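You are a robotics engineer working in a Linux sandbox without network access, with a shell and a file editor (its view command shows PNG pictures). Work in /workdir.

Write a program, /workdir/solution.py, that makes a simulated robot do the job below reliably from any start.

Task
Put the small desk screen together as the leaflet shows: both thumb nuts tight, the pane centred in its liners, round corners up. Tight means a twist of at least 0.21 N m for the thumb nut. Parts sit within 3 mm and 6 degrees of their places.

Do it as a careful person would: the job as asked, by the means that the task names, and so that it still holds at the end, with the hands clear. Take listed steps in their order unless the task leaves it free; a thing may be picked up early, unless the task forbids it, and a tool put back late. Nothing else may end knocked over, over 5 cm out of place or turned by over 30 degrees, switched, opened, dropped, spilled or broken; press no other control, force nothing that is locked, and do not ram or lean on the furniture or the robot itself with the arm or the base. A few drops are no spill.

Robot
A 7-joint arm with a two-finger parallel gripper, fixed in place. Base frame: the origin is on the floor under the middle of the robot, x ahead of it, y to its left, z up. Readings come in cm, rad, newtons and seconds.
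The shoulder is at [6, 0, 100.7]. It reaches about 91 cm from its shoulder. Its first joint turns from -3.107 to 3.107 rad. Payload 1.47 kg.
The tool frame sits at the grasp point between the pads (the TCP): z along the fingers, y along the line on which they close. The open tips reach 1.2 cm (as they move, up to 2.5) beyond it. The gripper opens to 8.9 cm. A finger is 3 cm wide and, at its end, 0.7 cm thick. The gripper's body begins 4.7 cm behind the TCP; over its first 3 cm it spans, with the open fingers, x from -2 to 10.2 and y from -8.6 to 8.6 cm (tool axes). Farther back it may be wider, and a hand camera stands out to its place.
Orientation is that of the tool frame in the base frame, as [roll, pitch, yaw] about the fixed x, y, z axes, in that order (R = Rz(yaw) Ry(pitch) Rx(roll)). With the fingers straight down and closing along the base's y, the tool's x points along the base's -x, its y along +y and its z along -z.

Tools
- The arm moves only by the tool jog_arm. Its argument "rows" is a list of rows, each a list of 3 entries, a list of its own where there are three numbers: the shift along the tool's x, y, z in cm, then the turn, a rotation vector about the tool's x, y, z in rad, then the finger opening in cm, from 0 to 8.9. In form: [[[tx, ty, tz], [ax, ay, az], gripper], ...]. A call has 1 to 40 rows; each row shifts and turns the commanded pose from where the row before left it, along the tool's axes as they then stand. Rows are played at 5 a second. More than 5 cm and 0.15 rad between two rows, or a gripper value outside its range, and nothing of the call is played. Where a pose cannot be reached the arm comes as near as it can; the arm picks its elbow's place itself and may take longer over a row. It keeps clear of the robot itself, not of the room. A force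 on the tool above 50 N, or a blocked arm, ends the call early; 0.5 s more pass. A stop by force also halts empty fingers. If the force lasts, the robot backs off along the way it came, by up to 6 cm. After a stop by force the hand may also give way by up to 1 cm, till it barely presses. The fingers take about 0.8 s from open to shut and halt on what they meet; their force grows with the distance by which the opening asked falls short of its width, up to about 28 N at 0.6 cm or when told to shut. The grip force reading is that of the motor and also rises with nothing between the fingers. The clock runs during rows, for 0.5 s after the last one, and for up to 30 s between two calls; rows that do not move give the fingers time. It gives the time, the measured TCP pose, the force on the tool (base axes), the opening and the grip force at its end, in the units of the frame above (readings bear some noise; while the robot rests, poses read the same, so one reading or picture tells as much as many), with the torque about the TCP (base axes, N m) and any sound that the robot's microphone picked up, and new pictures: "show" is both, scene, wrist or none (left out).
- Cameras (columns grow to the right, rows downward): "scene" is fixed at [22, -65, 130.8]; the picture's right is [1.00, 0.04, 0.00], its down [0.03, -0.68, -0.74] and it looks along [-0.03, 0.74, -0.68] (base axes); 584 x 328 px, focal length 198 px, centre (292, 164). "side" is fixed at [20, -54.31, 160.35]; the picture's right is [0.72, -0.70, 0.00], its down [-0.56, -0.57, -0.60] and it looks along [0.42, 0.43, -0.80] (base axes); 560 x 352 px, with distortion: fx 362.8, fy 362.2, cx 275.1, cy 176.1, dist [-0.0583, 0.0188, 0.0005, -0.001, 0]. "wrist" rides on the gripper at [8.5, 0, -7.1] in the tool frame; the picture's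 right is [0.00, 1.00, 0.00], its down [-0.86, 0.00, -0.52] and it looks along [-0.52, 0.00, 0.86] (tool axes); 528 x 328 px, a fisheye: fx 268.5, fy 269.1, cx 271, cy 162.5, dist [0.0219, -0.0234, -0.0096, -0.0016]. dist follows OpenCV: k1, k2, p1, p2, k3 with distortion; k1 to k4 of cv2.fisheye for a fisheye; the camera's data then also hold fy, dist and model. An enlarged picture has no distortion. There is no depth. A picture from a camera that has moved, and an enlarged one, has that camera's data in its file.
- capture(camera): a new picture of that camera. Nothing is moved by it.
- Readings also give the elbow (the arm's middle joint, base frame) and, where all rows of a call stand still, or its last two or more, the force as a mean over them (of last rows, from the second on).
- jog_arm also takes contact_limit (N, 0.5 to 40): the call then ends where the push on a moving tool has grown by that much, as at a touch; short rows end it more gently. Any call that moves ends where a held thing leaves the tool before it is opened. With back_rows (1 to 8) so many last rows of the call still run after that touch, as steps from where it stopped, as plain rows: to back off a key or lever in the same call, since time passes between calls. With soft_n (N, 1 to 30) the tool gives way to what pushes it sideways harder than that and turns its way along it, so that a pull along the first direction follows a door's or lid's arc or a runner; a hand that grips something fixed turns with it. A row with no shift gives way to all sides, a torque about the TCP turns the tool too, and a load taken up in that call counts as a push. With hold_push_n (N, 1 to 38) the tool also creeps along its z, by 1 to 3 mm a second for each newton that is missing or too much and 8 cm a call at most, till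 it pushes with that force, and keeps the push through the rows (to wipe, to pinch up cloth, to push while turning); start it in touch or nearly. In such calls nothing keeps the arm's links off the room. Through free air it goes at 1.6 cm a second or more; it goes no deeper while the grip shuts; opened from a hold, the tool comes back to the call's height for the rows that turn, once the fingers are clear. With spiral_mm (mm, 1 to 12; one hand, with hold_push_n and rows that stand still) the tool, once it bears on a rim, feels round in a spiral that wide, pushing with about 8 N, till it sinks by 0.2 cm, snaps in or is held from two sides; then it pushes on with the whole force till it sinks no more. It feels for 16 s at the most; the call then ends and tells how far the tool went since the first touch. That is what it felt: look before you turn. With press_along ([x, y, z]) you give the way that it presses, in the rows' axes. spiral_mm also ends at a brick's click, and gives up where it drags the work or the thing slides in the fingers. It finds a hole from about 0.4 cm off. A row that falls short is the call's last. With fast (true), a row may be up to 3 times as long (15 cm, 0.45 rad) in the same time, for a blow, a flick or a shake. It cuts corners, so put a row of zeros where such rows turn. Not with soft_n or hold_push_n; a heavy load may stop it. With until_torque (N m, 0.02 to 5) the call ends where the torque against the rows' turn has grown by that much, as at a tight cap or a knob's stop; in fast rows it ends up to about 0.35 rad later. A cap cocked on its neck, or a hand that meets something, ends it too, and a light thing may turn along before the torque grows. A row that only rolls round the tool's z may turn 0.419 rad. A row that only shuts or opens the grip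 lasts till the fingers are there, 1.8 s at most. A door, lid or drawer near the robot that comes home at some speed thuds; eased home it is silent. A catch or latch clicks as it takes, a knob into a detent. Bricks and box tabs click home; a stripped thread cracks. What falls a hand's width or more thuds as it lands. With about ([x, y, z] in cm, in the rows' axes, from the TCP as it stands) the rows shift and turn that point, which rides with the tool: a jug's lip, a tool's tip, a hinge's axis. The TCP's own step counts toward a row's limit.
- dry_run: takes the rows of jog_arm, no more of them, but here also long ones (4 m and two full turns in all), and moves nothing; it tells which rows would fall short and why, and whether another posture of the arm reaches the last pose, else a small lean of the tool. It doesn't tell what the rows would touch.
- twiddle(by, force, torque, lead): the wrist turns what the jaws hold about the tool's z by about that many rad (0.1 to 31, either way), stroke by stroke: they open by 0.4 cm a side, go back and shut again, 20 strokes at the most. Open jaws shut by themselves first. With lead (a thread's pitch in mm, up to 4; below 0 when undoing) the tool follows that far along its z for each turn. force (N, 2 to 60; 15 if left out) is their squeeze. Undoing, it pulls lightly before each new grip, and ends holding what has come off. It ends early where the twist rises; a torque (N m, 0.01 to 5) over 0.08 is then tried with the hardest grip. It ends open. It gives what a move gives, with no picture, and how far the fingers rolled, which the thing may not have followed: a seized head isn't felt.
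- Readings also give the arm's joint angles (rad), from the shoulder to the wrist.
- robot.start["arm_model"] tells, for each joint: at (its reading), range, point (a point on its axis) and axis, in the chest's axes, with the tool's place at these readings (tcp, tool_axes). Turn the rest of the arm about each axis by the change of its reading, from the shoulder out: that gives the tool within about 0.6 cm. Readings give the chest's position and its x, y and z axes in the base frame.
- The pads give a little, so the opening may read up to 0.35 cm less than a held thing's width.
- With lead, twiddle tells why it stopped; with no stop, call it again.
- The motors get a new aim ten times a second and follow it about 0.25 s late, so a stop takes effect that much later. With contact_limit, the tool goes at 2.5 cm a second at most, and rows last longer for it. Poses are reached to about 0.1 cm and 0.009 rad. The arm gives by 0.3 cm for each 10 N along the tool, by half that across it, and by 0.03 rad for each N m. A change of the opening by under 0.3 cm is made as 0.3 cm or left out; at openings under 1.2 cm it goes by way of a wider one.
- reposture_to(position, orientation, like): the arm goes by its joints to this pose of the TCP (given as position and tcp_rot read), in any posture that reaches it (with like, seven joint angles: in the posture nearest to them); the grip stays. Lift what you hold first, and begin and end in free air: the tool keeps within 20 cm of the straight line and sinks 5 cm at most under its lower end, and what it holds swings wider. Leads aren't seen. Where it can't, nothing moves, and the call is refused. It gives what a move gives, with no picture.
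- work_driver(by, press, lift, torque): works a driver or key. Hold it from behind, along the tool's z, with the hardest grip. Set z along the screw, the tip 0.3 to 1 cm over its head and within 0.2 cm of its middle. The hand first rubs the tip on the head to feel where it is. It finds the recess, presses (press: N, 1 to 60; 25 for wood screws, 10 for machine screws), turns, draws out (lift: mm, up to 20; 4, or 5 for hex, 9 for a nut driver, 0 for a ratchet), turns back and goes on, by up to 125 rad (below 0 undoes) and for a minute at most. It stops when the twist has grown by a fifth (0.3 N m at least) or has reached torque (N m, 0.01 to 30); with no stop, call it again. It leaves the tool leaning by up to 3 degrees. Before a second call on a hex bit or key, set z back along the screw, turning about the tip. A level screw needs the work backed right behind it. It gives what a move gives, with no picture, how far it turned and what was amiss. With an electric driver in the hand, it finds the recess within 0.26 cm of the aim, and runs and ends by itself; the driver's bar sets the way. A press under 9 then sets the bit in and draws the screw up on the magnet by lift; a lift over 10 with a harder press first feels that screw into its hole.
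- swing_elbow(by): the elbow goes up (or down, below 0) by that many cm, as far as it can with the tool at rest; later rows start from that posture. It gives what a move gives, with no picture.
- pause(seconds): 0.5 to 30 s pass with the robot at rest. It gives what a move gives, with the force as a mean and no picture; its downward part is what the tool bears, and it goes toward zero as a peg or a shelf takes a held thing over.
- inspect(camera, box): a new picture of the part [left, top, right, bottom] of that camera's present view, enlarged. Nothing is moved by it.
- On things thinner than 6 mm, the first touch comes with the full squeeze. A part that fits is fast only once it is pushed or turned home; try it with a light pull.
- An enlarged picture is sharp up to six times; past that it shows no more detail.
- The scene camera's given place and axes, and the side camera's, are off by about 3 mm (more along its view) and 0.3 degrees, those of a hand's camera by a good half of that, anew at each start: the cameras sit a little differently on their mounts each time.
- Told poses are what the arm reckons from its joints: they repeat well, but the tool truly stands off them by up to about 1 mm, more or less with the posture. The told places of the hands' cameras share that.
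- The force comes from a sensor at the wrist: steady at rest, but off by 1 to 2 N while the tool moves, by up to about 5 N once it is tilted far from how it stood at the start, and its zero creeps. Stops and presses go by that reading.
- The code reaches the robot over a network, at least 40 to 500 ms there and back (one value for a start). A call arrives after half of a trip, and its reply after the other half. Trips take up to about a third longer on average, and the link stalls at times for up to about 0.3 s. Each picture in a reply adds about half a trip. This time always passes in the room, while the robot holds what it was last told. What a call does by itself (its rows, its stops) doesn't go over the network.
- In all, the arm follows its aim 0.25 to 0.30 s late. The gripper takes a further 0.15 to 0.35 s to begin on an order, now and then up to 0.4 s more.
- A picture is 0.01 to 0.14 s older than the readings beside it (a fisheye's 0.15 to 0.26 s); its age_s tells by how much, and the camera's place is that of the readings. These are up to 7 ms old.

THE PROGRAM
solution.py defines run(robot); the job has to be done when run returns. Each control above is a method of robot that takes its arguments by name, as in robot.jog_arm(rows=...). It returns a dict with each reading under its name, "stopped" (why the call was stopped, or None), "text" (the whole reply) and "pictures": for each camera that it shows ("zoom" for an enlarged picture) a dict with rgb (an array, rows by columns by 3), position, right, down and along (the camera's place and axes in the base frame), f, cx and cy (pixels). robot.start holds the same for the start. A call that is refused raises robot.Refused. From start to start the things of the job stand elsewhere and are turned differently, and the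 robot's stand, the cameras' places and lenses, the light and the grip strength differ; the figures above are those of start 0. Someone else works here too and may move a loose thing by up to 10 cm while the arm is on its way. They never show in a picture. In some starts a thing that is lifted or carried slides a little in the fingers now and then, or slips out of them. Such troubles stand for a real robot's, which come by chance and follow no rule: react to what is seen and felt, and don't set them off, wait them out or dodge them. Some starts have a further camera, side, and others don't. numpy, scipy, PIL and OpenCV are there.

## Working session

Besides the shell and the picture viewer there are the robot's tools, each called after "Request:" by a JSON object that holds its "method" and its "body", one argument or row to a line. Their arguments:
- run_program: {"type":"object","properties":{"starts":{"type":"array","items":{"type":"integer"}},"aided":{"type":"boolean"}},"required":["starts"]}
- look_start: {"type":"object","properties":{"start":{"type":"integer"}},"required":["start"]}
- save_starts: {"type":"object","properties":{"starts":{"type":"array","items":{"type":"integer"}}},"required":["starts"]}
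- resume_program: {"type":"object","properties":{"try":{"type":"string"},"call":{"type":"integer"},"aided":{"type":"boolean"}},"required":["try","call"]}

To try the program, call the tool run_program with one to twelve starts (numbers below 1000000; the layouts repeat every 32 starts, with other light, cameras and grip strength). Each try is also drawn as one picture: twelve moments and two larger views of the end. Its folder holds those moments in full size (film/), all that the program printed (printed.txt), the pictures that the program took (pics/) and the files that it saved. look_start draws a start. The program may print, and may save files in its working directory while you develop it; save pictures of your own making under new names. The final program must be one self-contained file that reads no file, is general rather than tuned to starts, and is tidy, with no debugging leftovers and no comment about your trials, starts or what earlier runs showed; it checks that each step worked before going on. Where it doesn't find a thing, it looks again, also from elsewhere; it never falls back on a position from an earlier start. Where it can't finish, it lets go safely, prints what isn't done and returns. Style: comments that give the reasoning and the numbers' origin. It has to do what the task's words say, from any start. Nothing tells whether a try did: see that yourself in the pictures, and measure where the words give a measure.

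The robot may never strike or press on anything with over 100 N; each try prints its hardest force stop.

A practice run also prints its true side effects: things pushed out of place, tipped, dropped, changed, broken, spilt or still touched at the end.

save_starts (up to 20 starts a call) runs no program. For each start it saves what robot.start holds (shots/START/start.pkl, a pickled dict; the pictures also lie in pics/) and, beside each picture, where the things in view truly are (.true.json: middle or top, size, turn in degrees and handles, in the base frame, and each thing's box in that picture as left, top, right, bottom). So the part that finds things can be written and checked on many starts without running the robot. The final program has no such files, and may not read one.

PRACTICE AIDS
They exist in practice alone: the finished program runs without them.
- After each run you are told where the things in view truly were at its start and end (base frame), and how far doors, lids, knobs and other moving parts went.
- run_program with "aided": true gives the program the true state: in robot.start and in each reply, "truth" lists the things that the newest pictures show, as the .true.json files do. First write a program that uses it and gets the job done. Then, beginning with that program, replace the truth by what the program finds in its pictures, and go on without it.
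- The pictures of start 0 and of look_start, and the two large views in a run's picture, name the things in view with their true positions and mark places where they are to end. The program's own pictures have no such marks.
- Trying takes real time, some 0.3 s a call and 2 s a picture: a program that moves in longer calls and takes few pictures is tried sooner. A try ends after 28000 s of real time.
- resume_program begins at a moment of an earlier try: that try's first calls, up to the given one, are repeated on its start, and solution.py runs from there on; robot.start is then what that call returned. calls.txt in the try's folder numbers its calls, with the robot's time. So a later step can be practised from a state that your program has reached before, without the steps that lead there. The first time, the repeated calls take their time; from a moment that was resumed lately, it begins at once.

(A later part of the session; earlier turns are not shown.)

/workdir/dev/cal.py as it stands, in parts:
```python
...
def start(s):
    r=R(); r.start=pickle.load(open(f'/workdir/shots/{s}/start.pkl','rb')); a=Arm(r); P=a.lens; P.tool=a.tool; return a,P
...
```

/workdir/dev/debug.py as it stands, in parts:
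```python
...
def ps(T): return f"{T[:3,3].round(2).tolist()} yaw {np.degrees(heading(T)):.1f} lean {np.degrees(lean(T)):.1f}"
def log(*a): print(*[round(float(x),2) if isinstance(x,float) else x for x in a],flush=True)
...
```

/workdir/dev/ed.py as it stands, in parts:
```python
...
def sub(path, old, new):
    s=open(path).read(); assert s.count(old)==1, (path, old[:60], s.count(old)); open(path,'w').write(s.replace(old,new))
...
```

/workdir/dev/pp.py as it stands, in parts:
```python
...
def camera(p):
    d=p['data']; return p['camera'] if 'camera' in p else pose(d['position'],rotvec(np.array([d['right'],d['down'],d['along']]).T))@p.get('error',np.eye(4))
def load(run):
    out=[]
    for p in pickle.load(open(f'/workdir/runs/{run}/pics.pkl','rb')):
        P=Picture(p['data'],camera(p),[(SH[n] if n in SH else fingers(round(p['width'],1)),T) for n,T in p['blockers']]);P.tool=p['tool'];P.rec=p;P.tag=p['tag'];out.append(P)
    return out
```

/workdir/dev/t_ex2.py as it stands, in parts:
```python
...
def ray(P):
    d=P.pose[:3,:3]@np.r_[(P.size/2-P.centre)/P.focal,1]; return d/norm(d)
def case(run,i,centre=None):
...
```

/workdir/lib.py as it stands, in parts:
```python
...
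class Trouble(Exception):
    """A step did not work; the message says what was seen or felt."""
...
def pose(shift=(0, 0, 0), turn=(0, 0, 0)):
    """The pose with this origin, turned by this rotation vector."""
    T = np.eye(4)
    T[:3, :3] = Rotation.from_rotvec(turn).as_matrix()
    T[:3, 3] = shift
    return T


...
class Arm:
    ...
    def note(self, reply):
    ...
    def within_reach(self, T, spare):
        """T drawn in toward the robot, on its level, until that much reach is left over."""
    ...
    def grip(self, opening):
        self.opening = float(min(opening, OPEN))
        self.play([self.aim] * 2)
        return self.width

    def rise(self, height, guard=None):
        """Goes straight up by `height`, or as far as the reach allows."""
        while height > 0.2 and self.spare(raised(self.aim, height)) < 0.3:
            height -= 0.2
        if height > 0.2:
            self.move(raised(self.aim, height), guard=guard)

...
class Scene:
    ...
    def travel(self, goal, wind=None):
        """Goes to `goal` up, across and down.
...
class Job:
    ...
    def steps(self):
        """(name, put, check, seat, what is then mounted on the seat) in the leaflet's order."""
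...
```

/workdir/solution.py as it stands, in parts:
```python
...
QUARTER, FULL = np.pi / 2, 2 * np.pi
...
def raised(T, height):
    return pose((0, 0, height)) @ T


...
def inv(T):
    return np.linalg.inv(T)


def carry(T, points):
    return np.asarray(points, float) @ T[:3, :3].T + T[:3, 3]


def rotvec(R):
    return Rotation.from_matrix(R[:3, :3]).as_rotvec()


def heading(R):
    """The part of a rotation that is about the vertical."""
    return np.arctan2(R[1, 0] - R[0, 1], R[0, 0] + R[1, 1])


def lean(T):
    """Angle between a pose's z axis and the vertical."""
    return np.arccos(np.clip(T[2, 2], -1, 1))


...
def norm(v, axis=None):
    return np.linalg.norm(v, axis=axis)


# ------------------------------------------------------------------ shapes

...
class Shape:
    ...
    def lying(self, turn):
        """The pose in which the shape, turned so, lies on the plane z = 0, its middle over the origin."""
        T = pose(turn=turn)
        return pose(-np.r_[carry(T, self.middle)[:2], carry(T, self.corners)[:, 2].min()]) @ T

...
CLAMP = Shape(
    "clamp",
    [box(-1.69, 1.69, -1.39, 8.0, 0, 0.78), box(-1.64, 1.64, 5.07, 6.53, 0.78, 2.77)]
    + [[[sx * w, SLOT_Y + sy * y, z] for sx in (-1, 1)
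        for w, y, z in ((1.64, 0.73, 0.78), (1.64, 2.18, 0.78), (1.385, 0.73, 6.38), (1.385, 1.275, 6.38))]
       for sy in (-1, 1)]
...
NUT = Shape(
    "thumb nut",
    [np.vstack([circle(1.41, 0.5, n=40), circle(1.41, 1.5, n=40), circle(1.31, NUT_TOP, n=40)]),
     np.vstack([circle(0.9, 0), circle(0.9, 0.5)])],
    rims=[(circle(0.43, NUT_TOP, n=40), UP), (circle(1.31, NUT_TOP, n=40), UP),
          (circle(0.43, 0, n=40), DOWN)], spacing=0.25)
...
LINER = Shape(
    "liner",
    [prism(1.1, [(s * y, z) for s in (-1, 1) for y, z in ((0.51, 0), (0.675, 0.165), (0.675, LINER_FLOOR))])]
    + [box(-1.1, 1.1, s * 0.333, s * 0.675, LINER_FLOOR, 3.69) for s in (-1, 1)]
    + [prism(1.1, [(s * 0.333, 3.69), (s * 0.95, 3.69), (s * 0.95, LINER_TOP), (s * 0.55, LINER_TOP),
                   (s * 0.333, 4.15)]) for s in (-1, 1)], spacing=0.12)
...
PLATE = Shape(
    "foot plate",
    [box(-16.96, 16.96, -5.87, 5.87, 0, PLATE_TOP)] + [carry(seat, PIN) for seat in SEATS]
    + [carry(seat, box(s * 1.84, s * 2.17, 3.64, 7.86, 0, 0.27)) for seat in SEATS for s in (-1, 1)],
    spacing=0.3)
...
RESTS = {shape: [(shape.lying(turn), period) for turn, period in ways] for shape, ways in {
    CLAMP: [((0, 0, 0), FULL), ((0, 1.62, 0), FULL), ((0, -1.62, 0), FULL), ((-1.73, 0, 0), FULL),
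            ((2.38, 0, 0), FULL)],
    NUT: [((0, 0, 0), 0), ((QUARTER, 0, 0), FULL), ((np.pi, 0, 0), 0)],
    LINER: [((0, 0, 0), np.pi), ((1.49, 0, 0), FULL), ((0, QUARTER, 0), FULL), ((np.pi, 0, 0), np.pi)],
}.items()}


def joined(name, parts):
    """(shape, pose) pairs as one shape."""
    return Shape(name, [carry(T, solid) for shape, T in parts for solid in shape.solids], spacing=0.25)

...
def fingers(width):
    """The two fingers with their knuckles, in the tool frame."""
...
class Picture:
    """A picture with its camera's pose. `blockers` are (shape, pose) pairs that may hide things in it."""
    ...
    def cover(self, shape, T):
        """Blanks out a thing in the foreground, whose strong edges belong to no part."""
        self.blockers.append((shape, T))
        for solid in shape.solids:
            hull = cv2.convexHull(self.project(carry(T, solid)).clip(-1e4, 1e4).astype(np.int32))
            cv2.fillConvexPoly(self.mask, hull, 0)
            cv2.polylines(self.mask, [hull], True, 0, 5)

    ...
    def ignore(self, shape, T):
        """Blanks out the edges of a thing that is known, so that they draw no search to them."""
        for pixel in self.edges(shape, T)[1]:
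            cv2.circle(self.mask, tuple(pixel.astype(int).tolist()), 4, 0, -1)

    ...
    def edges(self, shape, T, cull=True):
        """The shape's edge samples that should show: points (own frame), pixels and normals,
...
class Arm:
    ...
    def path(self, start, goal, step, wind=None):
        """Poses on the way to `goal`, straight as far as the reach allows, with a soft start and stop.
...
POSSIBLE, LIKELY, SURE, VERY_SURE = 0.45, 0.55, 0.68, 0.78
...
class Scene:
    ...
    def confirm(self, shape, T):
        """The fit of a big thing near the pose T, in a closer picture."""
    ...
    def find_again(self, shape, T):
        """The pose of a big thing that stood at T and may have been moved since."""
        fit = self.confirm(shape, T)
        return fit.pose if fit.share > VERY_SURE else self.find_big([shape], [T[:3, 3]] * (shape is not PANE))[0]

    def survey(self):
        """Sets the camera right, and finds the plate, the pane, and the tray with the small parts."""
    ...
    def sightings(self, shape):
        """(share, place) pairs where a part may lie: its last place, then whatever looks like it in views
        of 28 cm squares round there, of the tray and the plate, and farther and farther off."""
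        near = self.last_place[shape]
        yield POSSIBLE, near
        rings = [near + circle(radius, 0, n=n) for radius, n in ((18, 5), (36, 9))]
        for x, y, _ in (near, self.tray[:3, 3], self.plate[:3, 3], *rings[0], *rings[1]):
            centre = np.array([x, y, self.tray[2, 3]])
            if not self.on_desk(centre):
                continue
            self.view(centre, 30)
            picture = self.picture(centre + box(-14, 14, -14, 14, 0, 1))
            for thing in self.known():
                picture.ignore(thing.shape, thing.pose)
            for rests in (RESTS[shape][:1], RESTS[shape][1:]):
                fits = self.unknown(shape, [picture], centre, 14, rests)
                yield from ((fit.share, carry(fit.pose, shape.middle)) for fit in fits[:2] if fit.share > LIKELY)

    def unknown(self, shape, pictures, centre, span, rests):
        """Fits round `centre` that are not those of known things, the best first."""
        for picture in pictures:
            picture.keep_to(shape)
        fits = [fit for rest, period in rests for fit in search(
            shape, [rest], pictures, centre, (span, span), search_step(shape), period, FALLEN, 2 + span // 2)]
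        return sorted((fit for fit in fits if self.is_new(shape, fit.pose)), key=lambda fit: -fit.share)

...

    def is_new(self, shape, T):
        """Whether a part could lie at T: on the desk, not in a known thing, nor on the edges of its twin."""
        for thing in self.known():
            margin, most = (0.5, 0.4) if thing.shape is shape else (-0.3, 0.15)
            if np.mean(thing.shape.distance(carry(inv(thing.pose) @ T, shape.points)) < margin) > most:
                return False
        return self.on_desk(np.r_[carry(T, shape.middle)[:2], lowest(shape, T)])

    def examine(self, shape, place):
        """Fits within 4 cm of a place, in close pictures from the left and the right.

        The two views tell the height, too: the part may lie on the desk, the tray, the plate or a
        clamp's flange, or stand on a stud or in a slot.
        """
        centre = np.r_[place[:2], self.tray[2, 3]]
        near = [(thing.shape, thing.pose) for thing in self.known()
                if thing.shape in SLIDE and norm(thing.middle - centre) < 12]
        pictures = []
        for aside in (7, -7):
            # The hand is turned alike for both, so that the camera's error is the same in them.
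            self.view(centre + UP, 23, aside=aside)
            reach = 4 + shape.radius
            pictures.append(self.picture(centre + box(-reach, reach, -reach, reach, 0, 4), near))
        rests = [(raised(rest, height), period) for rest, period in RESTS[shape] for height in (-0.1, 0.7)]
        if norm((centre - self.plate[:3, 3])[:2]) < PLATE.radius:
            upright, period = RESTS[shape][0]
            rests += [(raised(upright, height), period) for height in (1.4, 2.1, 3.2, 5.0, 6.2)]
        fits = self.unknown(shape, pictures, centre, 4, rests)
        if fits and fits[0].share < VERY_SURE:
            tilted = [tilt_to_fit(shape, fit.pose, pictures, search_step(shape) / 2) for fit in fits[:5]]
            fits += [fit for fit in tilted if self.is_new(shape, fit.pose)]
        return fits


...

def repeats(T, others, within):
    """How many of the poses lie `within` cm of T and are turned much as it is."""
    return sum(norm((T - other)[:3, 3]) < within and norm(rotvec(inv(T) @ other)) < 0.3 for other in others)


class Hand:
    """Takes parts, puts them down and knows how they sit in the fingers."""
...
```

View /tmp/a.png

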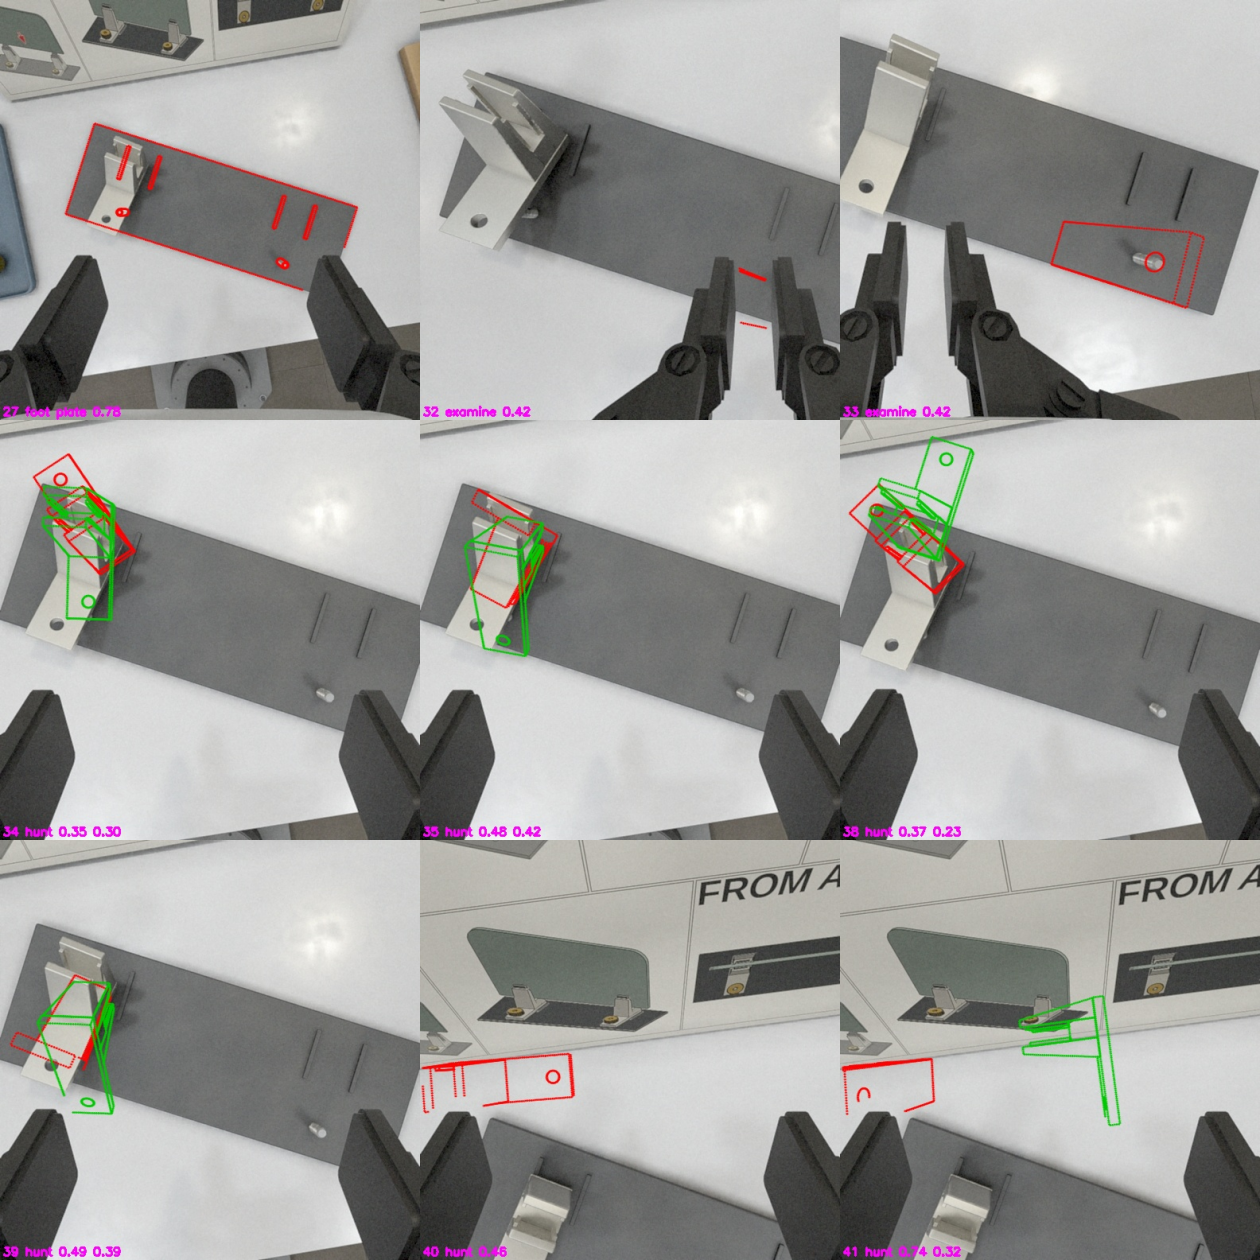

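```bash
cd /workdir && cat dev/debug.py; cat dev/base.py; cat dev/t_ex2.py; cat dev/t_164.py; cat build.sh; cat dev/resume.py; nproc
```

```text
# ---- development hooks
import pickle,sys
np.set_printoptions(precision=2,suppress=True,linewidth=220)
PICS=[];VERBOSE=globals().get("VERBOSE",True)
def ps(T): return f"{T[:3,3].round(2).tolist()} yaw {np.degrees(heading(T)):.1f} lean {np.degrees(lean(T)):.1f}"
def log(*a): print(*[round(float(x),2) if isinstance(x,float) else x for x in a],flush=True)
class Spy:
    def __init__(s,r):
        s.r=r;s.start=r.start;s.Refused=r.Refused;s.n=0
        if 'arm_model' not in r.start or 'wrist' not in r.start.get('pictures',{}):
            s.start=dict(r.start);s.start.update(r.pause(seconds=.5));s.start['pictures']=r.capture(camera='wrist')['pictures']
            s.start['arm_model']={'at': [1.13481, -0.281, -0.54751, 2.07258, -0.15062, 1.31476, -2.49826], 'range': [[-3.05433, 3.05433], [-2.02458, 2.05949], [-3.05433, 3.05433], [-0.05236, 3.15905], [-3.05433, 3.05433], [-1.65806, 3.10669], [-3.05433, 3.05433]], 'point': [[6.0, 0.0, 0.0], [6.0, 0.0, 0.0], [2.57, -7.37, 28.15], [6.87, -4.62, 29.39], [35.62, 15.5, 28.09], [35.62, 15.5, 28.09], [41.69, 20.04, 18.38]], 'axis': [[0.0, 0.0, 1.0], [-0.9065, 0.4223, 0.0], [-0.1171, -0.2514, 0.9608], [-0.5627, 0.8139, 0.1444], [0.7738, 0.5801, -0.2545], [-0.6, 0.8, -0.0008], [-0.0006, -0.0014, -1.0]], 'slides': [False, False, False, False, False, False, False], 'tcp': [41.69, 20.02, 3.4], 'tool_axes': [[-1.0, -0.0003, 0.0006], [-0.0003, 1.0, -0.0014], [-0.0006, -0.0014, -1.0]]}
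    def __getattr__(s,name):
        f=getattr(s.r,name)
        def call(**k):
            s.n+=1;o=f(**k)
            if o.get('t',0)>globals().get('TMAX',1500): raise RuntimeError('dev time limit')
            if VERBOSE and "position" in o and name not in('capture','inspect'):
                extra=[x for x in o['text'].split('\n') if not x.startswith(('t:','position','tcp_rot','wrist_','width','grip_f','joint','elbow','chest'))]
                opt={a:b for a,b in k.items() if a not in('rows','like','position','orientation')}
                if name!='jog_arm' or opt or extra and 'mean force' not in extra[0] or VERBOSE>1: print(f"  #{s.n} {name[:4]} n={len(k.get('rows',[]))} {opt or ''} t={o['t']} p={o['position']} F={o['wrist_force']} T={o['wrist_torque']} w={o['width']} g={o['grip_force']} q3,7={o['joint angles'][0]:.1f},{o['joint angles'][2]:.1f},{o['joint angles'][6]:.1f}",extra or '',flush=True)
            return o
        return call
def overlay(pic,items,text=''):
    im=pic.tone.clip(0,255).astype(np.uint8).copy()
    for k,(shape,T) in enumerate(items):
        for u in pic.edges(shape,T)[1]: cv2.circle(im,(int(u[0]*16),int(u[1]*16)),12,[(255,0,0),(0,200,0),(0,80,255)][k%3],-1,cv2.LINE_AA,4)
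    cv2.putText(im,text,(3,im.shape[0]-6),0,.5,(255,0,255),2)
    return im
NAMES={}
def show(tag,pic,*fits):
    n=len(PICS)
    PICS.append(dict(tag=tag,data=pic.data,tool=getattr(pic,'tool',None),width=getattr(pic,'width',None),camera=pic.pose,fits=[(s.name,f.pose,f.share,0) for s,f in fits],blockers=[(s.name,T) for s,T in pic.blockers]))
    cv2.imwrite(f'o{n:03d}_{tag}.jpg',overlay(pic,[(s,f.pose) for s,f in fits],f'{n} {tag} '+' '.join(f'{f.share:.2f}' for s,f in fits))[:,:,::-1])
    for s,f in fits: log(f'FIT {n} {tag} {s.name} {ps(f.pose)} share {f.share:.2f}')
_run=run
def run(robot):
    sys.stdout=open('log.txt','w')
    try: _run(Spy(robot))
    except Exception:
        import traceback;traceback.print_exc(file=sys.stdout)
    finally: pickle.dump(PICS,open('pics.pkl','wb'))
def dev_stage(job,steps):
    n=globals().get('STAGE',0);sc=job.scene
    if n:
        sc.mounted=[m for s in steps[:n] for m in s[4]]
        fb=sc.find_big;asm=sc.assembly()
        sc.find_big=lambda sh,first=(): fb([asm if s is PLATE else s for s in sh],first)
    if 'dev_extra' in globals(): steps=dev_extra(job,steps[n:]) or steps[n:]
    else: steps=steps[n:]
    return steps
import numpy as np, cv2, pickle
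from scipy.spatial.transform import Rotation as Rot
np.set_printoptions(precision=3,suppress=True,linewidth=200)
def rpy(r): return Rot.from_euler('xyz', r).as_matrix()
def rv(v): return Rot.from_rotvec(v).as_matrix()
def Rz(a): return rv([0,0,a])
def wrap(a): return (a+np.pi)%(2*np.pi)-np.pi
DOWN = np.diag([-1.,1.,-1.])
def down(yaw=0., pitch=0.):
    return Rz(yaw) @ rv([0,-pitch,0]) @ DOWN
SH=np.array([6,0,100.7])
def phi(p,R):
    w=R.T@(SH-p); return np.arctan2(w[1],w[0])%(2*np.pi)
def stretch(p,R):
    w=R.T@(SH-p); return np.hypot(np.hypot(w[0],w[1])-7.6,w[2]+24.7)
def azim(p): return np.arctan2(p[1],p[0]-6)
class Arm:
    def __init__(s, robot):
        s.r=robot; s.g=8.9; s.note(robot.start)
    def note(s,o):
        s.last=o; s.p=np.array(o['position'],float); s.R=rpy(o['tcp_rot']); s.q=np.array(o['joint angles']); return o
    def rows(s,p,R,g,step=4.,turn=.14,slack=.5):
        f0=np.pi-s.q[6]; f0+=wrap(phi(s.p,s.R)-f0); f1=phi(p,R)
        near=f0+wrap(f1-f0)
        if -slack<near<2*np.pi+slack: f1=near
        want=f1-f0+wrap(azim(p)-azim(s.p))
        M=R@s.R.T; yaw=np.arctan2(M[1,0]-M[0,1],M[0,0]+M[1,1]); yaw=want+wrap(yaw-want)
        rest=Rot.from_matrix(s.R.T@Rz(-yaw)@R).as_rotvec(); d=p-s.p
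        n=max(1,int(np.ceil(max(np.linalg.norm(d)/step,(abs(yaw)+np.linalg.norm(rest))/turn))))
        out=[];Rc=s.R
        for i in range(1,n+1):
            Rn=Rz(yaw*i/n)@s.R@rv(rest*i/n)
            out.append([(Rc.T@d/n).tolist(),Rot.from_matrix(Rc.T@Rn).as_rotvec().tolist(),g]); Rc=Rn
        return out
    def say(s,tag):
        o=s.last;t=o['text'].replace('\n','; ')
        extra=[x for x in t.split('; ') if not x.startswith(('t:','position','tcp_rot','wrist_','width','grip_f','joint','elbow','chest'))]
        print(f"{tag} t={o['t']} p={o['position']} r={o['tcp_rot']} F={o['wrist_force']} T={o['wrist_torque']} w={o['width']} gf={o['grip_force']} q={np.round(s.q,2).tolist()}",extra,o['stopped'])
    def go(s,p,R=None,g=None,step=4.,fix=0,slack=.5,**k):
        p=np.array(p,float);R=s.R if R is None else R; s.g=s.g if g is None else g
        assert stretch(p,R)<64.5,('reach',p,stretch(p,R))
        for j in range(fix+1):
            rows=s.rows(p,R,s.g,step,slack=slack)
            for i in range(0,len(rows),40):
                o=s.note(s.r.jog_arm(rows=rows[i:i+40],**k))
                if o['stopped'] or 'out of reach' in o['text']: break
            s.say(f'go{j} err={np.round(p-s.p,2)} {Rot.from_matrix(s.R.T@R).as_rotvec()}')
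            if o['stopped'] and not k or 'out of reach' in o['text']: raise RuntimeError('short')
        return o
    def grip(s,g,n=1):
        s.g=g; s.note(s.r.jog_arm(rows=[[[0,0,0],[0,0,0],g]]*n)); s.say('grip')
    def repost(s,p,R):
        p=np.array(p,float)
        s.note(s.r.reposture_to(position=p.tolist(),orientation=Rot.from_matrix(R).as_euler('xyz').tolist(),like=[float(azim(p)),0.2,0,1.7,0,1.2,float(np.clip(np.pi-phi(p,R),-3,3))])); s.say('repost')
CAM_P=np.array([8.5,0,-7.1]); CAM_A=np.array([-0.517,0,0.856])
def project(c,X):
    X=np.atleast_2d(X).astype(float)-c['position']
    x=X@c['right'];y=X@c['down'];z=X@c['along']
    if c.get('model')=='fisheye':
        r=np.hypot(x,y);th=np.arctan2(r,z);k=c['dist']
        td=th*(1+k[0]*th**2+k[1]*th**4+k[2]*th**6+k[3]*th**8);s=td/np.maximum(r,1e-9)
        return np.c_[c['f']*x*s+c['cx'],c['fy']*y*s+c['cy']]
    return np.c_[c['f']*x/z+c['cx'],c.get('fy',c['f'])*y/z+c['cy']]
def view_pose(target,yaw,pitch,dist,off=0.):
    R=down(yaw,pitch); a=Rot.from_rotvec([0,off,0]).apply(CAM_A)
    return np.array(target)-R@(CAM_P+a*dist),R
class Rec:
    def __init__(s,a): s.a=a;s.P=[]
    def keep(s,o,cam,tag,b=None):
        p=o['pictures'][cam];p['tag']=tag;p['tcp']=(s.a.p.copy(),s.a.R.copy());p['width']=s.a.last['width'];p['box']=b;p['truth']=o.get('truth');s.P.append(p);return p
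    def cap(s,tag,cam='wrist'): return s.keep(s.a.r.capture(camera=cam),cam,tag)
    def box(s,tag,b,cam='wrist'): return s.keep(s.a.r.inspect(camera=cam,box=b),'zoom',tag,b)
    def zoom(s,tag,X,rad):
        a=s.a;R=a.R;c=dict(a.r.start['pictures']['wrist'])
        c['position']=a.p+R@CAM_P;c['along']=R@CAM_A;c['right']=R[:,1];c['down']=np.cross(c['along'],c['right'])
        u,v=project(c,X)[0];h=min(160,max(44,268*rad/np.linalg.norm(np.array(X)-c['position'])))
        u=np.clip(u,h,528-h);v=np.clip(v,h,328-h)
        return s.box(tag,[int(u-h),int(v-h),int(u+h),int(v+h)])
    def save(s): pickle.dump(s.P,open('P.pkl','wb'))
def run(robot):
    a=Arm(robot);rec=Rec(a)
    try: main(robot,a,rec)
    finally: rec.save()
import sys,time; sys.path.insert(0,'/workdir/dev')
from pp import *
import lib
lib.show=lambda *a:None
SH['liner']=LINER
def ray(P):
    d=P.pose[:3,:3]@np.r_[(P.size/2-P.centre)/P.focal,1]; return d/norm(d)
def case(run,i,centre=None):
    pk=pickle.load(open(f'/workdir/runs/{run}/pics.pkl','rb')); out=[]
    for p in pk[i:i+2]:
        P=Picture(p['data'],camera(p),[(SH[n],T) for n,T in p['blockers'] if n!='fingers']); P.cover(fingers(round(p['width'],1)),p['tool']); out.append(P)
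    A=sum(np.eye(3)-np.outer(d,d) for d in [ray(P) for P in out]); b=sum((np.eye(3)-np.outer(ray(P),ray(P)))@P.eye for P in out)
    c=np.linalg.solve(A,b)
    if centre is not None: c[:2]=centre
    sc=Scene(None); sc.plate=[q for q in pk[:i] if q['tag']=='foot plate'][-1]['fits'][0][1]
    t=[q for q in pk[:i] if q['tag']=='tray'][-1]['fits'][0][1]; sc.tray=flat(*t[:2,3],sc.plate[2,3]+0.2,heading(t))
    sc.loose=[Thing(s,T) for s,T in out[0].blockers[:-1]]
    sc.view=lambda *a,**k:None; it=iter(out); sc.picture=lambda *a,**k:next(it)
    return sc,SH[pk[i]['fits'][0][0]],out,c,pk[i]['fits'][0]
def overlay(pic,shape,T,text):
    im=pic.tone.clip(0,255).astype(np.uint8).copy()
    for u in pic.edges(shape,T)[1]: cv2.circle(im,(int(u[0]*16),int(u[1]*16)),14,(255,0,0),-1,cv2.LINE_AA,4)
    u=pic.project(carry(T,shape.middle)); h=int(1.7*shape.radius*pic.scale(T[:3,3])); im=np.pad(im,((600,600),(600,600),(0,0)))
    u=u.clip(-300,800).astype(int)+600; im=cv2.resize(im[u[1]-h:u[1]+h,u[0]-h:u[0]+h],(200,200),interpolation=cv2.INTER_AREA)
    cv2.putText(im,text,(3,194),0,.45,(255,0,255),1); return im
if __name__=='__main__':
  ims=[]
  for a in sys.argv[2:]:
    run,i,*c=a.split(':'); run=run.replace('_','_start'); t=time.time()
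    sc,shape,pics,c,old=case(run,int(i),[float(v) for v in c] or None)
    f=sc.examine(shape,c)
    if not f: print(a,'none'); continue
    print(a,shape.name,'old %.2f'%old[2],'new %.2f'%f.share,carry(f.pose,shape.middle),'lean %.0f'%np.degrees(lean(f.pose)),'t %.0f'%(time.time()-t),flush=True)
    ims+=[overlay(p,shape,f.pose,'%s %.2f'%(a[:10],f.share)) for p in pics]
  while len(ims)%8: ims.append(ims[0]*0)
  cv2.imwrite(sys.argv[1],np.vstack([np.hstack(ims[i:i+8]) for i in range(0,len(ims),8)])[:,:,::-1])
import sys; sys.path.insert(0,'/workdir/dev')
from t_p2 import *
j,src,goal=world(4,3); sc=j.scene
sc.plate=flat(63.05,-9.7,75.2,np.radians(-116.9)); sc.tray=flat(66.83,25.43,75.4,np.radians(92.9)); sc.backdrop=77
print("span",j.arm.span,j.arm.wrist_back,j.arm.wrist_aside,j.arm.shoulder)
T=pose((66.4,12.1,76.58),(0,0,np.radians(-54.3)))@pose(turn=(np.pi,0,0))
tool=pose((65.52,12.14,77.86),(0,0,np.radians(0)))@pose(turn=(np.pi,0,0))
print('room old',sc.gap(sc.hand(tool,4.2)),'new',sc.room(tool,4.2))
t=time.time(); G,goal=j.hand.plan_turn(Thing(NUT,T)); a,b=T@G,goal@G
print(a[:3,3],np.degrees(heading(a)),180-np.degrees(lean(a)),sc.room(a,pinch(NUT,G)+1.4),goal[:3,3],np.degrees(lean(goal)),time.time()-t)
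# 167
j,src,goal=world(7,4); sc=j.scene
sc.plate=flat(59.26,-8.9,75.27,np.radians(89.6)); sc.tray=flat(59.83,26.1,75.4,np.radians(89)); sc.backdrop=73.26
T=pose((44.3,.57,75.65),(0,0,np.radians(90)))@pose(turn=(1.49,0,0))
for k in range(5):
    t=time.time(); G,goal=j.hand.plan_turn(Thing(LINER,T)); a,b=T@G,goal@G
    print(a[:3,3],180-np.degrees(lean(a)),sc.room(a,pinch(LINER,G)+1.4),goal[:3,3],np.degrees(heading(goal)),np.degrees(lean(goal)),time.time()-t)
    j.hand.laid.append(goal); T=goal
    if lean(goal)<.1: break
#!/bin/sh
# build.sh dev [extra.py] | stage N [extra.py] | final
cd /workdir
cat src/a_geom.py src/b_vision.py src/c_arm.py src/d_scene.py src/e_job.py > lib.py
case $1 in
 dev) cat lib.py $2 dev/debug.py > solution.py;;
 stage) (cat lib.py; echo "STAGE=$2"; cat $3 dev/debug.py) > solution.py;;
 final) grep -v '# DEV$' lib.py > solution.py;;
esac
python3 -m py_compile solution.py && wc -l solution.py

def run(robot):
    job = Job(robot); scene = job.scene
    scene.mounted = [(sh, seat @ T) for sh, T in ((CLAMP, np.eye(4)), (NUT, pose(UP * FLANGE)), (LINER, POCKET)) for seat in SEATS][:STAGE]
    scene.plate = pose((0,0,-100))
    scene.plate, scene.tray, pane = scene.find_big(scene.assembly(), TRAY, PANE)
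    scene.pane = Thing(PANE, pane)
    for step, seat in ([(st, seat) for st in (job.mount_clamp, job.mount_nut, job.mount_liner) for seat in SEATS] + [(job.mount_pane, None)])[STAGE:]:
        job.carry_out(step, seat)
2
```

```bash
cd /workdir && cp -r src src_040 && cat dev/ed.py dev/pp.py | head -60
cat > /tmp/e19.py <<'EOF'
exec(open('/workdir/dev/ed.py').read())
sub(G, '''}.items()}


def joined(''', '''}.items()}
# A clamp may also lie with its flange propped on a stud: 2.2 cm of that over 5 to 9 cm of its length.
PROPPED = {CLAMP: [(CLAMP.lying((-angle, 0, 0)), FULL) for angle in (0.28, 0.42)], NUT: [], LINER: []}


def joined(''')
sub(S, '''            for rests in (RESTS[shape][:1], RESTS[shape][1:]):
''', '''            propped = PROPPED[shape] if self.near_plate(centre, 14) else []
            for rests in (RESTS[shape][:1] + propped, RESTS[shape][1:]):
''')
sub(S, '''    def is_new(self, shape, T):''', '''    def near_plate(self, point, margin=0):
        return norm((point - self.plate[:3, 3])[:2]) < PLATE.radius + margin

    def is_new(self, shape, T):''')
sub(S, '''        if norm((centre - self.plate[:3, 3])[:2]) < PLATE.radius:
            upright, period = RESTS[shape][0]
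            rests += [(raised(upright, height), period) for height in (1.4, 2.1, 3.2, 5.0, 6.2)]
''', '''        if self.near_plate(centre):
            upright, period = RESTS[shape][0]
            rests += [(raised(upright, height), period) for height in (1.4, 2.1, 3.2, 5.0, 6.2)]
            rests += [(raised(rest, 0.4), period) for rest, period in PROPPED[shape]]
''')
sub(S, '''        fit = self.confirm(shape, T)
        return fit.pose if fit.share > VERY_SURE else self''', '''        fit = self.confirm(shape, T)
        # At the very same place a lower share will do: a fallen part may hide some of its edges.
        needed = SURE if repeats(fit.pose, [T], 0.4) else VERY_SURE
        return fit.pose if fit.share > needed else self''')
# move `repeats` to the pose helpers
old = '''def repeats(T, others, within):
    """How many of the poses lie `within` cm of T and are turned much as it is."""
    return sum(norm((T - other)[:3, 3]) < within and norm(rotvec(inv(T) @ other)) < 0.3 for other in others)


'''
sub(J, old, '')
sub(G, '''# ------------------------------------------------------------------ shapes''', old + '''# ------------------------------------------------------------------ shapes''')
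EOF
python3 /tmp/e19.py && ./build.sh dev dev/drop2.py && cp final_040.py solution.py && diff -r src src_040
cat > dev/t_prop.py <<'EOF'
import sys; sys.path.insert(0,'/workdir/dev')
from t_ex2 import *
run='041_start164'
sc,shape,pics,c,old=case(run,32,(66.0,-1.0)); sc.backdrop=77
sc.on_desk=lambda p:True
t=time.time(); fits=sorted(sc.examine(shape,c),key=lambda f:-f.share)
for f in fits[:3]: print('examine %.2f'%f.share,carry(f.pose,shape.middle),'lean %.0f'%np.degrees(lean(f.pose)),'yaw %.0f'%np.degrees(heading(f.pose)),'t %.0f'%(time.time()-t))
print(repr(fits[0].pose))
pk=pickle.load(open(f'/workdir/runs/{run}/pics.pkl','rb'))
for i in (34,38,40):
    p=pk[i]; P=Picture(p['data'],camera(p)); P.cover(fingers(round(p['width'],1)),p['tool']); P.ignore(PLATE,sc.plate)
    d=ray(P); ce=P.eye+d*(sc.tray[2,3]-P.eye[2])/d[2]
    t=time.time(); fits=sc.unknown(shape,[P],ce,14,RESTS[shape][:1]+PROPPED[shape])
    for f in fits[:2]: print(i,ce,'%.2f'%f.share,carry(f.pose,shape.middle),'lean %.0f'%np.degrees(lean(f.pose)),'yaw %.0f'%np.degrees(heading(f.pose)),'t %.0f'%(time.time()-t))
EOF
python3 dev/t_prop.py
```

```text
A,S,J,G,V='src/c_arm.py','src/d_scene.py','src/e_job.py','src/a_geom.py','src/b_vision.py'
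def sub(path, old, new):
    s=open(path).read(); assert s.count(old)==1, (path, old[:60], s.count(old)); open(path,'w').write(s.replace(old,new))
def between(path, a, b, new):
    s=open(path).read(); assert s.count(a)==1,(a,s.count(a)); i=s.index(a); j=s.index(b,i); open(path,'w').write(s[:i]+new+s[j:])
import pickle,sys
sys.path.insert(0,'/workdir')
from lib import *
SH={s.name:s for s in globals().values() if isinstance(s,Shape)}
np.set_printoptions(precision=2,suppress=True,linewidth=200)
def ps(T): return f"{T[:3,3].round(2).tolist()} yaw {np.degrees(heading(T)):.1f} lean {np.degrees(lean(T)):.1f}"
def camera(p):
    d=p['data']; return p['camera'] if 'camera' in p else pose(d['position'],rotvec(np.array([d['right'],d['down'],d['along']]).T))@p.get('error',np.eye(4))
def load(run):
    out=[]
    for p in pickle.load(open(f'/workdir/runs/{run}/pics.pkl','rb')):
        P=Picture(p['data'],camera(p),[(SH[n] if n in SH else fingers(round(p['width'],1)),T) for n,T in p['blockers']]);P.tool=p['tool'];P.rec=p;P.tag=p['tag'];out.append(P)
    return out
1996 solution.py
diff -r src/a_geom.py src_040/a_geom.py
86,90d85
< def repeats(T, others, within):
<     """How many of the poses lie `within` cm of T and are turned much as it is."""
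<     return sum(norm((T - other)[:3, 3]) < within and norm(rotvec(inv(T) @ other)) < 0.3 for other in others)
< 
< 
265,266d259
< # A clamp may also lie with its flange propped on a stud: 2.2 cm of that over 5 to 9 cm of its length.
< PROPPED = {CLAMP: [(CLAMP.lying((-angle, 0, 0)), FULL) for angle in (0.28, 0.42)], NUT: [], LINER: []}
diff -r src/d_scene.py src_040/d_scene.py
226,228c226
<         # At the very same place a lower share will do: a fallen part may hide some of its edges.
<         needed = SURE if repeats(fit.pose, [T], 0.4) else VERY_SURE
<         return fit.pose if fit.share > needed else self.find_big([shape], [T[:3, 3]] * (shape is not PANE))[0]
---
>         return fit.pose if fit.share > VERY_SURE else self.find_big([shape], [T[:3, 3]] * (shape is not PANE))[0]
319,320c317
<             propped = PROPPED[shape] if self.near_plate(centre, 14) else []
<             for rests in (RESTS[shape][:1] + propped, RESTS[shape][1:]):
---
>             for rests in (RESTS[shape][:1], RESTS[shape][1:]):
338,340d334
<     def near_plate(self, point, margin=0):
<         return norm((point - self.plate[:3, 3])[:2]) < PLATE.radius + margin
< 
365c359
<         if self.near_plate(centre):
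---
>         if norm((centre - self.plate[:3, 3])[:2]) < PLATE.radius:
368d361
<             rests += [(raised(rest, 0.4), period) for rest, period in PROPPED[shape]]
diff -r src/e_job.py src_040/e_job.py
37a38,42
> def repeats(T, others, within):
>     """How many of the poses lie `within` cm of T and are turned much as it is."""
>     return sum(norm((T - other)[:3, 3]) < within and norm(rotvec(inv(T) @ other)) < 0.3 for other in others)
> 
> 
examine 0.89 [67.32 -0.31 80.52] lean 21 yaw -119 t 17
examine 0.89 [67.31 -0.3  80.51] lean 21 yaw -120 t 17
examine 0.46 [67.78 -0.44 79.41] lean 100 yaw 63 t 17
array([[-0.5 ,  0.83,  0.24, 63.8 ],
       [-0.86, -0.44, -0.26,  1.99],
       [-0.11, -0.34,  0.93, 78.66],
       [ 0.  ,  0.  ,  0.  ,  1.  ]])
34 [61.84 -8.97 75.37] 0.81 [67.27 -0.29 80.55] lean 20 yaw -119 t 7
34 [61.84 -8.97 75.37] 0.75 [67.13 -0.17 80.23] lean 18 yaw -121 t 7
38 [63.13 -9.73 75.37] 0.83 [67.31 -0.28 80.46] lean 20 yaw -119 t 7
38 [63.13 -9.73 75.37] 0.49 [67.05 -0.42 79.75] lean 17 yaw -109 t 7
40 [79.87 -8.92 75.37] 0.62 [ 82.14 -18.74  80.29] lean 29 yaw 176 t 7
40 [79.87 -8.92 75.37] 0.59 [82.05 -2.26 79.71] lean 15 yaw 3 t 7
```

```bash
cd /workdir && cat > dev/drop3.py <<'EOF'
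TMAX=900
def dev_extra(job,steps):
    p=np.array(job.robot.start['position']); rng=np.random.default_rng(int(abs(p@(100,1000,37))))
    arm,scene,hand=job.arm,job.scene,job.hand; done=set(); two=hand.two_views
    def two2(hover,*a,**k):
        if len(scene.mounted) in done: return two(hover,*a,**k)
        done.add(len(scene.mounted))
        part=hover@inv(hand.hold)
        part=part@pose((rng.uniform(-1,1),rng.uniform(-3,0.5),-rng.uniform(0,4.5)),(0,0,rng.uniform(-.3,.3)))
        scene.travel(arm.within_reach(part@hand.hold,0.4))
        arm.grip(arm.width+1.5)
        log('DROPPED',scene.load.shape.name,'near',ps(arm.tool@inv(hand.hold)))
        arm.note(job.robot.pause(seconds=1.0)); arm.rise(7)
        r=job.robot.capture(camera='scene')
        for t in r.get('truth',[]):
            if 'screen clamp' in str(t.get('name','')): log('   TRUTH',t)
        arm.grip(0)
        raise Trouble('forced drop')
    hand.two_views=two2
    return steps[:2]
EOF
./build.sh dev dev/drop3.py
```

```text
1986 solution.py
```

Request:
{"method": "run_program", "body": {
  "starts": [164,161,170,175,183,188],
  "aided": true
}}

```text
start 164: the program ran to its end; ended at 536 s after 173 calls; force stops 0; side effects: none; picture: runs/042_start164/film.png
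truly, at the start (base frame, cm): screen foot plate middle [63.1, -9.7, 76.5], turned -117.0 degrees; screen clamp middle [70.1, 31.7, 78.6], turned -81.0 degrees; clamp liner middle [60.0, 33.4, 77.6], turned -75.0 degrees; screen clamp middle [70.6, 22.7, 78.6], turned -92.0 degrees; clamp liner middle [60.3, 28.4, 77.6], turned -107.0 degrees; frosted pane middle [69.1, -43.9, 84.7], turned 8.0 degrees; thumb nut middle [60.5, 22.9, 76.2], turned -87.0 degrees; thumb nut middle [60.8, 17.7, 76.2], turned -87.0 degrees; parts tray middle [66.9, 25.8, 75.5], turned -87.0 degrees
truly, at the end (base frame, cm): screen foot plate middle [63.1, -9.7, 76.5], turned -117.0 degrees; screen clamp middle [58.5, -18.6, 79.0], turned -117.0 degrees; clamp liner middle [60.0, 33.4, 77.6], turned -75.0 degrees; screen clamp middle [67.5, -0.8, 79.0], turned -117.0 degrees; clamp liner middle [60.3, 28.4, 77.6], turned -107.0 degrees; frosted pane middle [69.1, -43.9, 84.7], turned 8.0 degrees; thumb nut middle [60.5, 22.9, 76.2], turned -87.0 degrees; thumb nut middle [60.8, 17.7, 76.2], turned -87.0 degrees; leaflet middle [90.2, -7.9, 88.3], turned -90.0 degrees; parts tray middle [66.9, 25.8, 75.5], turned -87.0 degrees; pane stand middle [69.1, -43.9, 77.2], turned -82.0 degrees
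truly, parts that move: spray trigger turns from 0 (shut) to 19 (open) degrees: -0 at the start, -0 to -0 on the way, -0 at the end; spray nozzle turns from 0 (shut) to 90 (open) degrees: 0 at the start, 0 to 0 on the way, 0 at the end

start 161: the program ran to its end; ended at 409 s after 157 calls; force stops 0; side effects: none; picture: runs/042_start161/film.png
truly, at the start (base frame, cm): screen foot plate middle [69.5, -16.5, 76.5], turned 77.0 degrees; screen clamp middle [67.8, 26.0, 78.6], turned -83.0 degrees; clamp liner middle [57.8, 28.1, 77.6], turned -77.0 degrees; screen clamp middle [67.9, 17.0, 78.6], turned -94.0 degrees; clamp liner middle [57.8, 23.1, 77.6], turned -109.0 degrees; frosted pane middle [62.5, -47.2, 84.7], turned 0.0 degrees; thumb nut middle [57.9, 17.6, 76.2], turned -89.0 degrees; thumb nut middle [58.0, 12.4, 76.2], turned -89.0 degrees; pane stand middle [62.5, -47.2, 77.2], turned -90.0 degrees
truly, at the end (base frame, cm): screen foot plate middle [69.5, -16.5, 76.5], turned 77.0 degrees; screen clamp middle [71.9, -6.8, 79.0], turned 77.0 degrees; clamp liner middle [57.8, 28.1, 77.6], turned -77.0 degrees; screen clamp middle [67.4, -26.3, 79.0], turned 77.0 degrees; clamp liner middle [57.8, 23.1, 77.6], turned -109.0 degrees; frosted pane middle [62.5, -47.2, 84.7], turned 0.0 degrees; thumb nut middle [57.9, 17.6, 76.2], turned -89.0 degrees; thumb nut middle [58.0, 12.4, 76.2], turned -89.0 degrees; leaflet middle [92.7, -8.3, 88.3], turned -94.0 degrees; parts tray middle [64.4, 20.2, 75.5], turned -89.0 degrees; pane stand middle [62.5, -47.2, 77.2], turned -90.0 degrees
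truly, parts that move: spray trigger turns from 0 (shut) to 19 (open) degrees: -0 at the start, -0 to -0 on the way, -0 at the end; spray nozzle turns from 0 (shut) to 90 (open) degrees: 0 at the start, 0 to 0 on the way, 0 at the end

start 170: the program ran to its end; ended at 452 s after 173 calls; force stops 0; side effects: none; picture: runs/042_start170/film.png
truly, at the start (base frame, cm): screen foot plate middle [59.7, -8.6, 76.5], turned -128.0 degrees; screen clamp middle [64.6, 31.1, 78.6], turned -82.0 degrees; clamp liner middle [54.5, 33.0, 77.6], turned -76.0 degrees; screen clamp middle [64.9, 22.1, 78.6], turned -93.0 degrees; clamp liner middle [54.7, 28.0, 77.6], turned -108.0 degrees; frosted pane middle [58.7, -42.1, 84.7], turned -8.0 degrees; thumb nut middle [54.8, 22.5, 76.2], turned -88.0 degrees; thumb nut middle [55.0, 17.3, 76.2], turned -88.0 degrees; pane stand middle [58.7, -42.1, 77.2], turned -98.0 degrees; leaflet middle [86.9, -4.2, 88.3], turned -93.0 degrees
truly, at the end (base frame, cm): screen foot plate middle [59.7, -8.6, 76.5], turned -128.0 degrees; screen clamp middle [65.8, -0.7, 79.0], turned -128.0 degrees; clamp liner middle [54.5, 33.0, 77.6], turned -76.0 degrees; screen clamp middle [53.5, -16.5, 79.0], turned -128.0 degrees; clamp liner middle [54.7, 28.0, 77.6], turned -108.0 degrees; frosted pane middle [58.7, -42.1, 84.7], turned -8.0 degrees; thumb nut middle [54.8, 22.5, 76.2], turned -88.0 degrees; thumb nut middle [55.0, 17.3, 76.2], turned -88.0 degrees; leaflet middle [86.9, -4.2, 88.3], turned -93.0 degrees; parts tray middle [61.2, 25.2, 75.5], turned -88.0 degrees; pane stand middle [58.7, -42.1, 77.2], turned -98.0 degrees
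truly, parts that move: spray trigger turns from 0 (shut) to 19 (open) degrees: -0 at the start, -0 to -0 on the way, -0 at the end; spray nozzle turns from 0 (shut) to 90 (open) degrees: 0 at the start, 0 to 0 on the way, 0 at the end

start 175: the program ran to its end; ended at 390 s after 162 calls; force stops 0; side effects: none; picture: runs/042_start175/film.png
truly, at the start (base frame, cm): screen foot plate middle [65.4, -6.5, 76.5], turned 69.0 degrees; screen clamp middle [70.5, 34.5, 78.6], turned -85.0 degrees; clamp liner middle [60.5, 37.0, 77.6], turned -79.0 degrees; screen clamp middle [70.3, 25.5, 78.6], turned -96.0 degrees; clamp liner middle [60.4, 32.0, 77.6], turned -111.0 degrees; frosted pane middle [58.4, -33.9, 84.7], turned -2.0 degrees; thumb nut middle [60.3, 26.5, 76.2], turned -91.0 degrees; thumb nut middle [60.2, 21.3, 76.2], turned -91.0 degrees; parts tray middle [66.9, 28.9, 75.5], turned -91.0 degrees
truly, at the end (base frame, cm): screen foot plate middle [65.4, -6.5, 76.5], turned 69.0 degrees; screen clamp middle [69.0, 2.9, 79.0], turned 69.0 degrees; clamp liner middle [60.5, 37.0, 77.6], turned -79.0 degrees; screen clamp middle [62.0, -15.9, 79.0], turned 69.0 degrees; clamp liner middle [60.4, 32.0, 77.6], turned -111.0 degrees; frosted pane middle [58.4, -33.9, 84.7], turned -2.0 degrees; thumb nut middle [60.3, 26.5, 76.2], turned -91.0 degrees; thumb nut middle [60.2, 21.3, 76.2], turned -91.0 degrees; leaflet middle [91.7, -1.8, 88.3], turned -95.0 degrees; parts tray middle [66.9, 28.9, 75.5], turned -91.0 degrees; pane stand middle [58.4, -33.9, 77.2], turned -92.0 degrees
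truly, parts that move: spray trigger turns from 0 (shut) to 19 (open) degrees: -0 at the start, -0 to -0 on the way, -0 at the end; spray nozzle turns from 0 (shut) to 90 (open) degrees: 0 at the start, 0 to 0 on the way, 0 at the end

start 183: the program ran to its end; ended at 491 s after 175 calls; force stops 0; side effects: none; picture: runs/042_start183/film.png
truly, at the start (base frame, cm): screen foot plate middle [69.8, -4.8, 76.5], turned -101.0 degrees; screen clamp middle [70.1, 36.0, 78.6], turned -87.0 degrees; clamp liner middle [60.2, 38.7, 77.6], turned -81.0 degrees; screen clamp middle [69.7, 27.0, 78.6], turned -98.0 degrees; clamp liner middle [60.0, 33.7, 77.6], turned -113.0 degrees; frosted pane middle [65.9, -37.9, 84.7], turned 19.0 degrees; thumb nut middle [59.7, 28.2, 76.2], turned -93.0 degrees; thumb nut middle [59.5, 23.0, 76.2], turned -93.0 degrees; parts tray middle [66.3, 30.4, 75.5], turned -93.0 degrees; leaflet middle [91.7, 2.8, 88.3], turned -89.0 degrees
truly, at the end (base frame, cm): screen foot plate middle [69.8, -4.8, 76.5], turned -101.0 degrees; screen clamp middle [71.7, 5.0, 79.0], turned -101.0 degrees; clamp liner middle [60.2, 38.7, 77.6], turned -81.0 degrees; screen clamp middle [67.8, -14.6, 79.0], turned -101.0 degrees; clamp liner middle [60.0, 33.7, 77.6], turned -113.0 degrees; frosted pane middle [65.9, -37.9, 84.7], turned 19.0 degrees; thumb nut middle [59.7, 28.2, 76.2], turned -93.0 degrees; thumb nut middle [59.5, 23.0, 76.2], turned -93.0 degrees; leaflet middle [91.7, 2.8, 88.3], turned -89.0 degrees; parts tray middle [66.3, 30.4, 75.5], turned -93.0 degrees; pane stand middle [65.9, -37.9, 77.2], turned -71.0 degrees
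truly, parts that move: spray trigger turns from 0 (shut) to 19 (open) degrees: -0 at the start, -0 to -0 on the way, -0 at the end

start 188: the program ran to its end; ended at 489 s after 196 calls; force stops 0; side effects: none; picture: runs/042_start188/film.png
truly, at the start (base frame, cm): screen foot plate middle [71.3, -11.8, 76.5], turned 92.0 degrees; screen clamp middle [68.2, 30.5, 78.6], turned -86.0 degrees; clamp liner middle [58.3, 33.1, 77.6], turned -80.0 degrees; screen clamp middle [67.9, 21.5, 78.6], turned -97.0 degrees; clamp liner middle [58.1, 28.1, 77.6], turned -112.0 degrees; frosted pane middle [59.5, -39.1, 84.7], turned 3.0 degrees; thumb nut middle [57.9, 22.6, 76.2], turned -92.0 degrees; thumb nut middle [57.8, 17.4, 76.2], turned -92.0 degrees; parts tray middle [64.5, 24.9, 75.5], turned -92.0 degrees
truly, at the end (base frame, cm): screen foot plate middle [71.3, -11.8, 76.5], turned 92.0 degrees; screen clamp middle [71.0, -1.8, 79.0], turned 93.0 degrees; clamp liner middle [58.3, 33.1, 77.6], turned -80.0 degrees; screen clamp middle [71.8, -21.7, 79.0], turned 92.0 degrees; clamp liner middle [58.1, 28.1, 77.6], turned -112.0 degrees; frosted pane middle [59.5, -39.1, 84.7], turned 3.0 degrees; thumb nut middle [57.9, 22.6, 76.2], turned -92.0 degrees; thumb nut middle [57.8, 17.4, 76.2], turned -92.0 degrees; leaflet middle [91.3, -7.0, 88.3], turned -95.0 degrees; parts tray middle [64.5, 24.9, 75.5], turned -92.0 degrees; pane stand middle [59.5, -39.1, 77.2], turned -87.0 degrees
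truly, parts that move: spray trigger turns from 0 (shut) to 19 (open) degrees: -0 at the start, -0 to -0 on the way, -0 at the end; spray nozzle turns from 0 (shut) to 90 (open) degrees: 0 at the start, 0 to 0 on the way, 0 at the end
```

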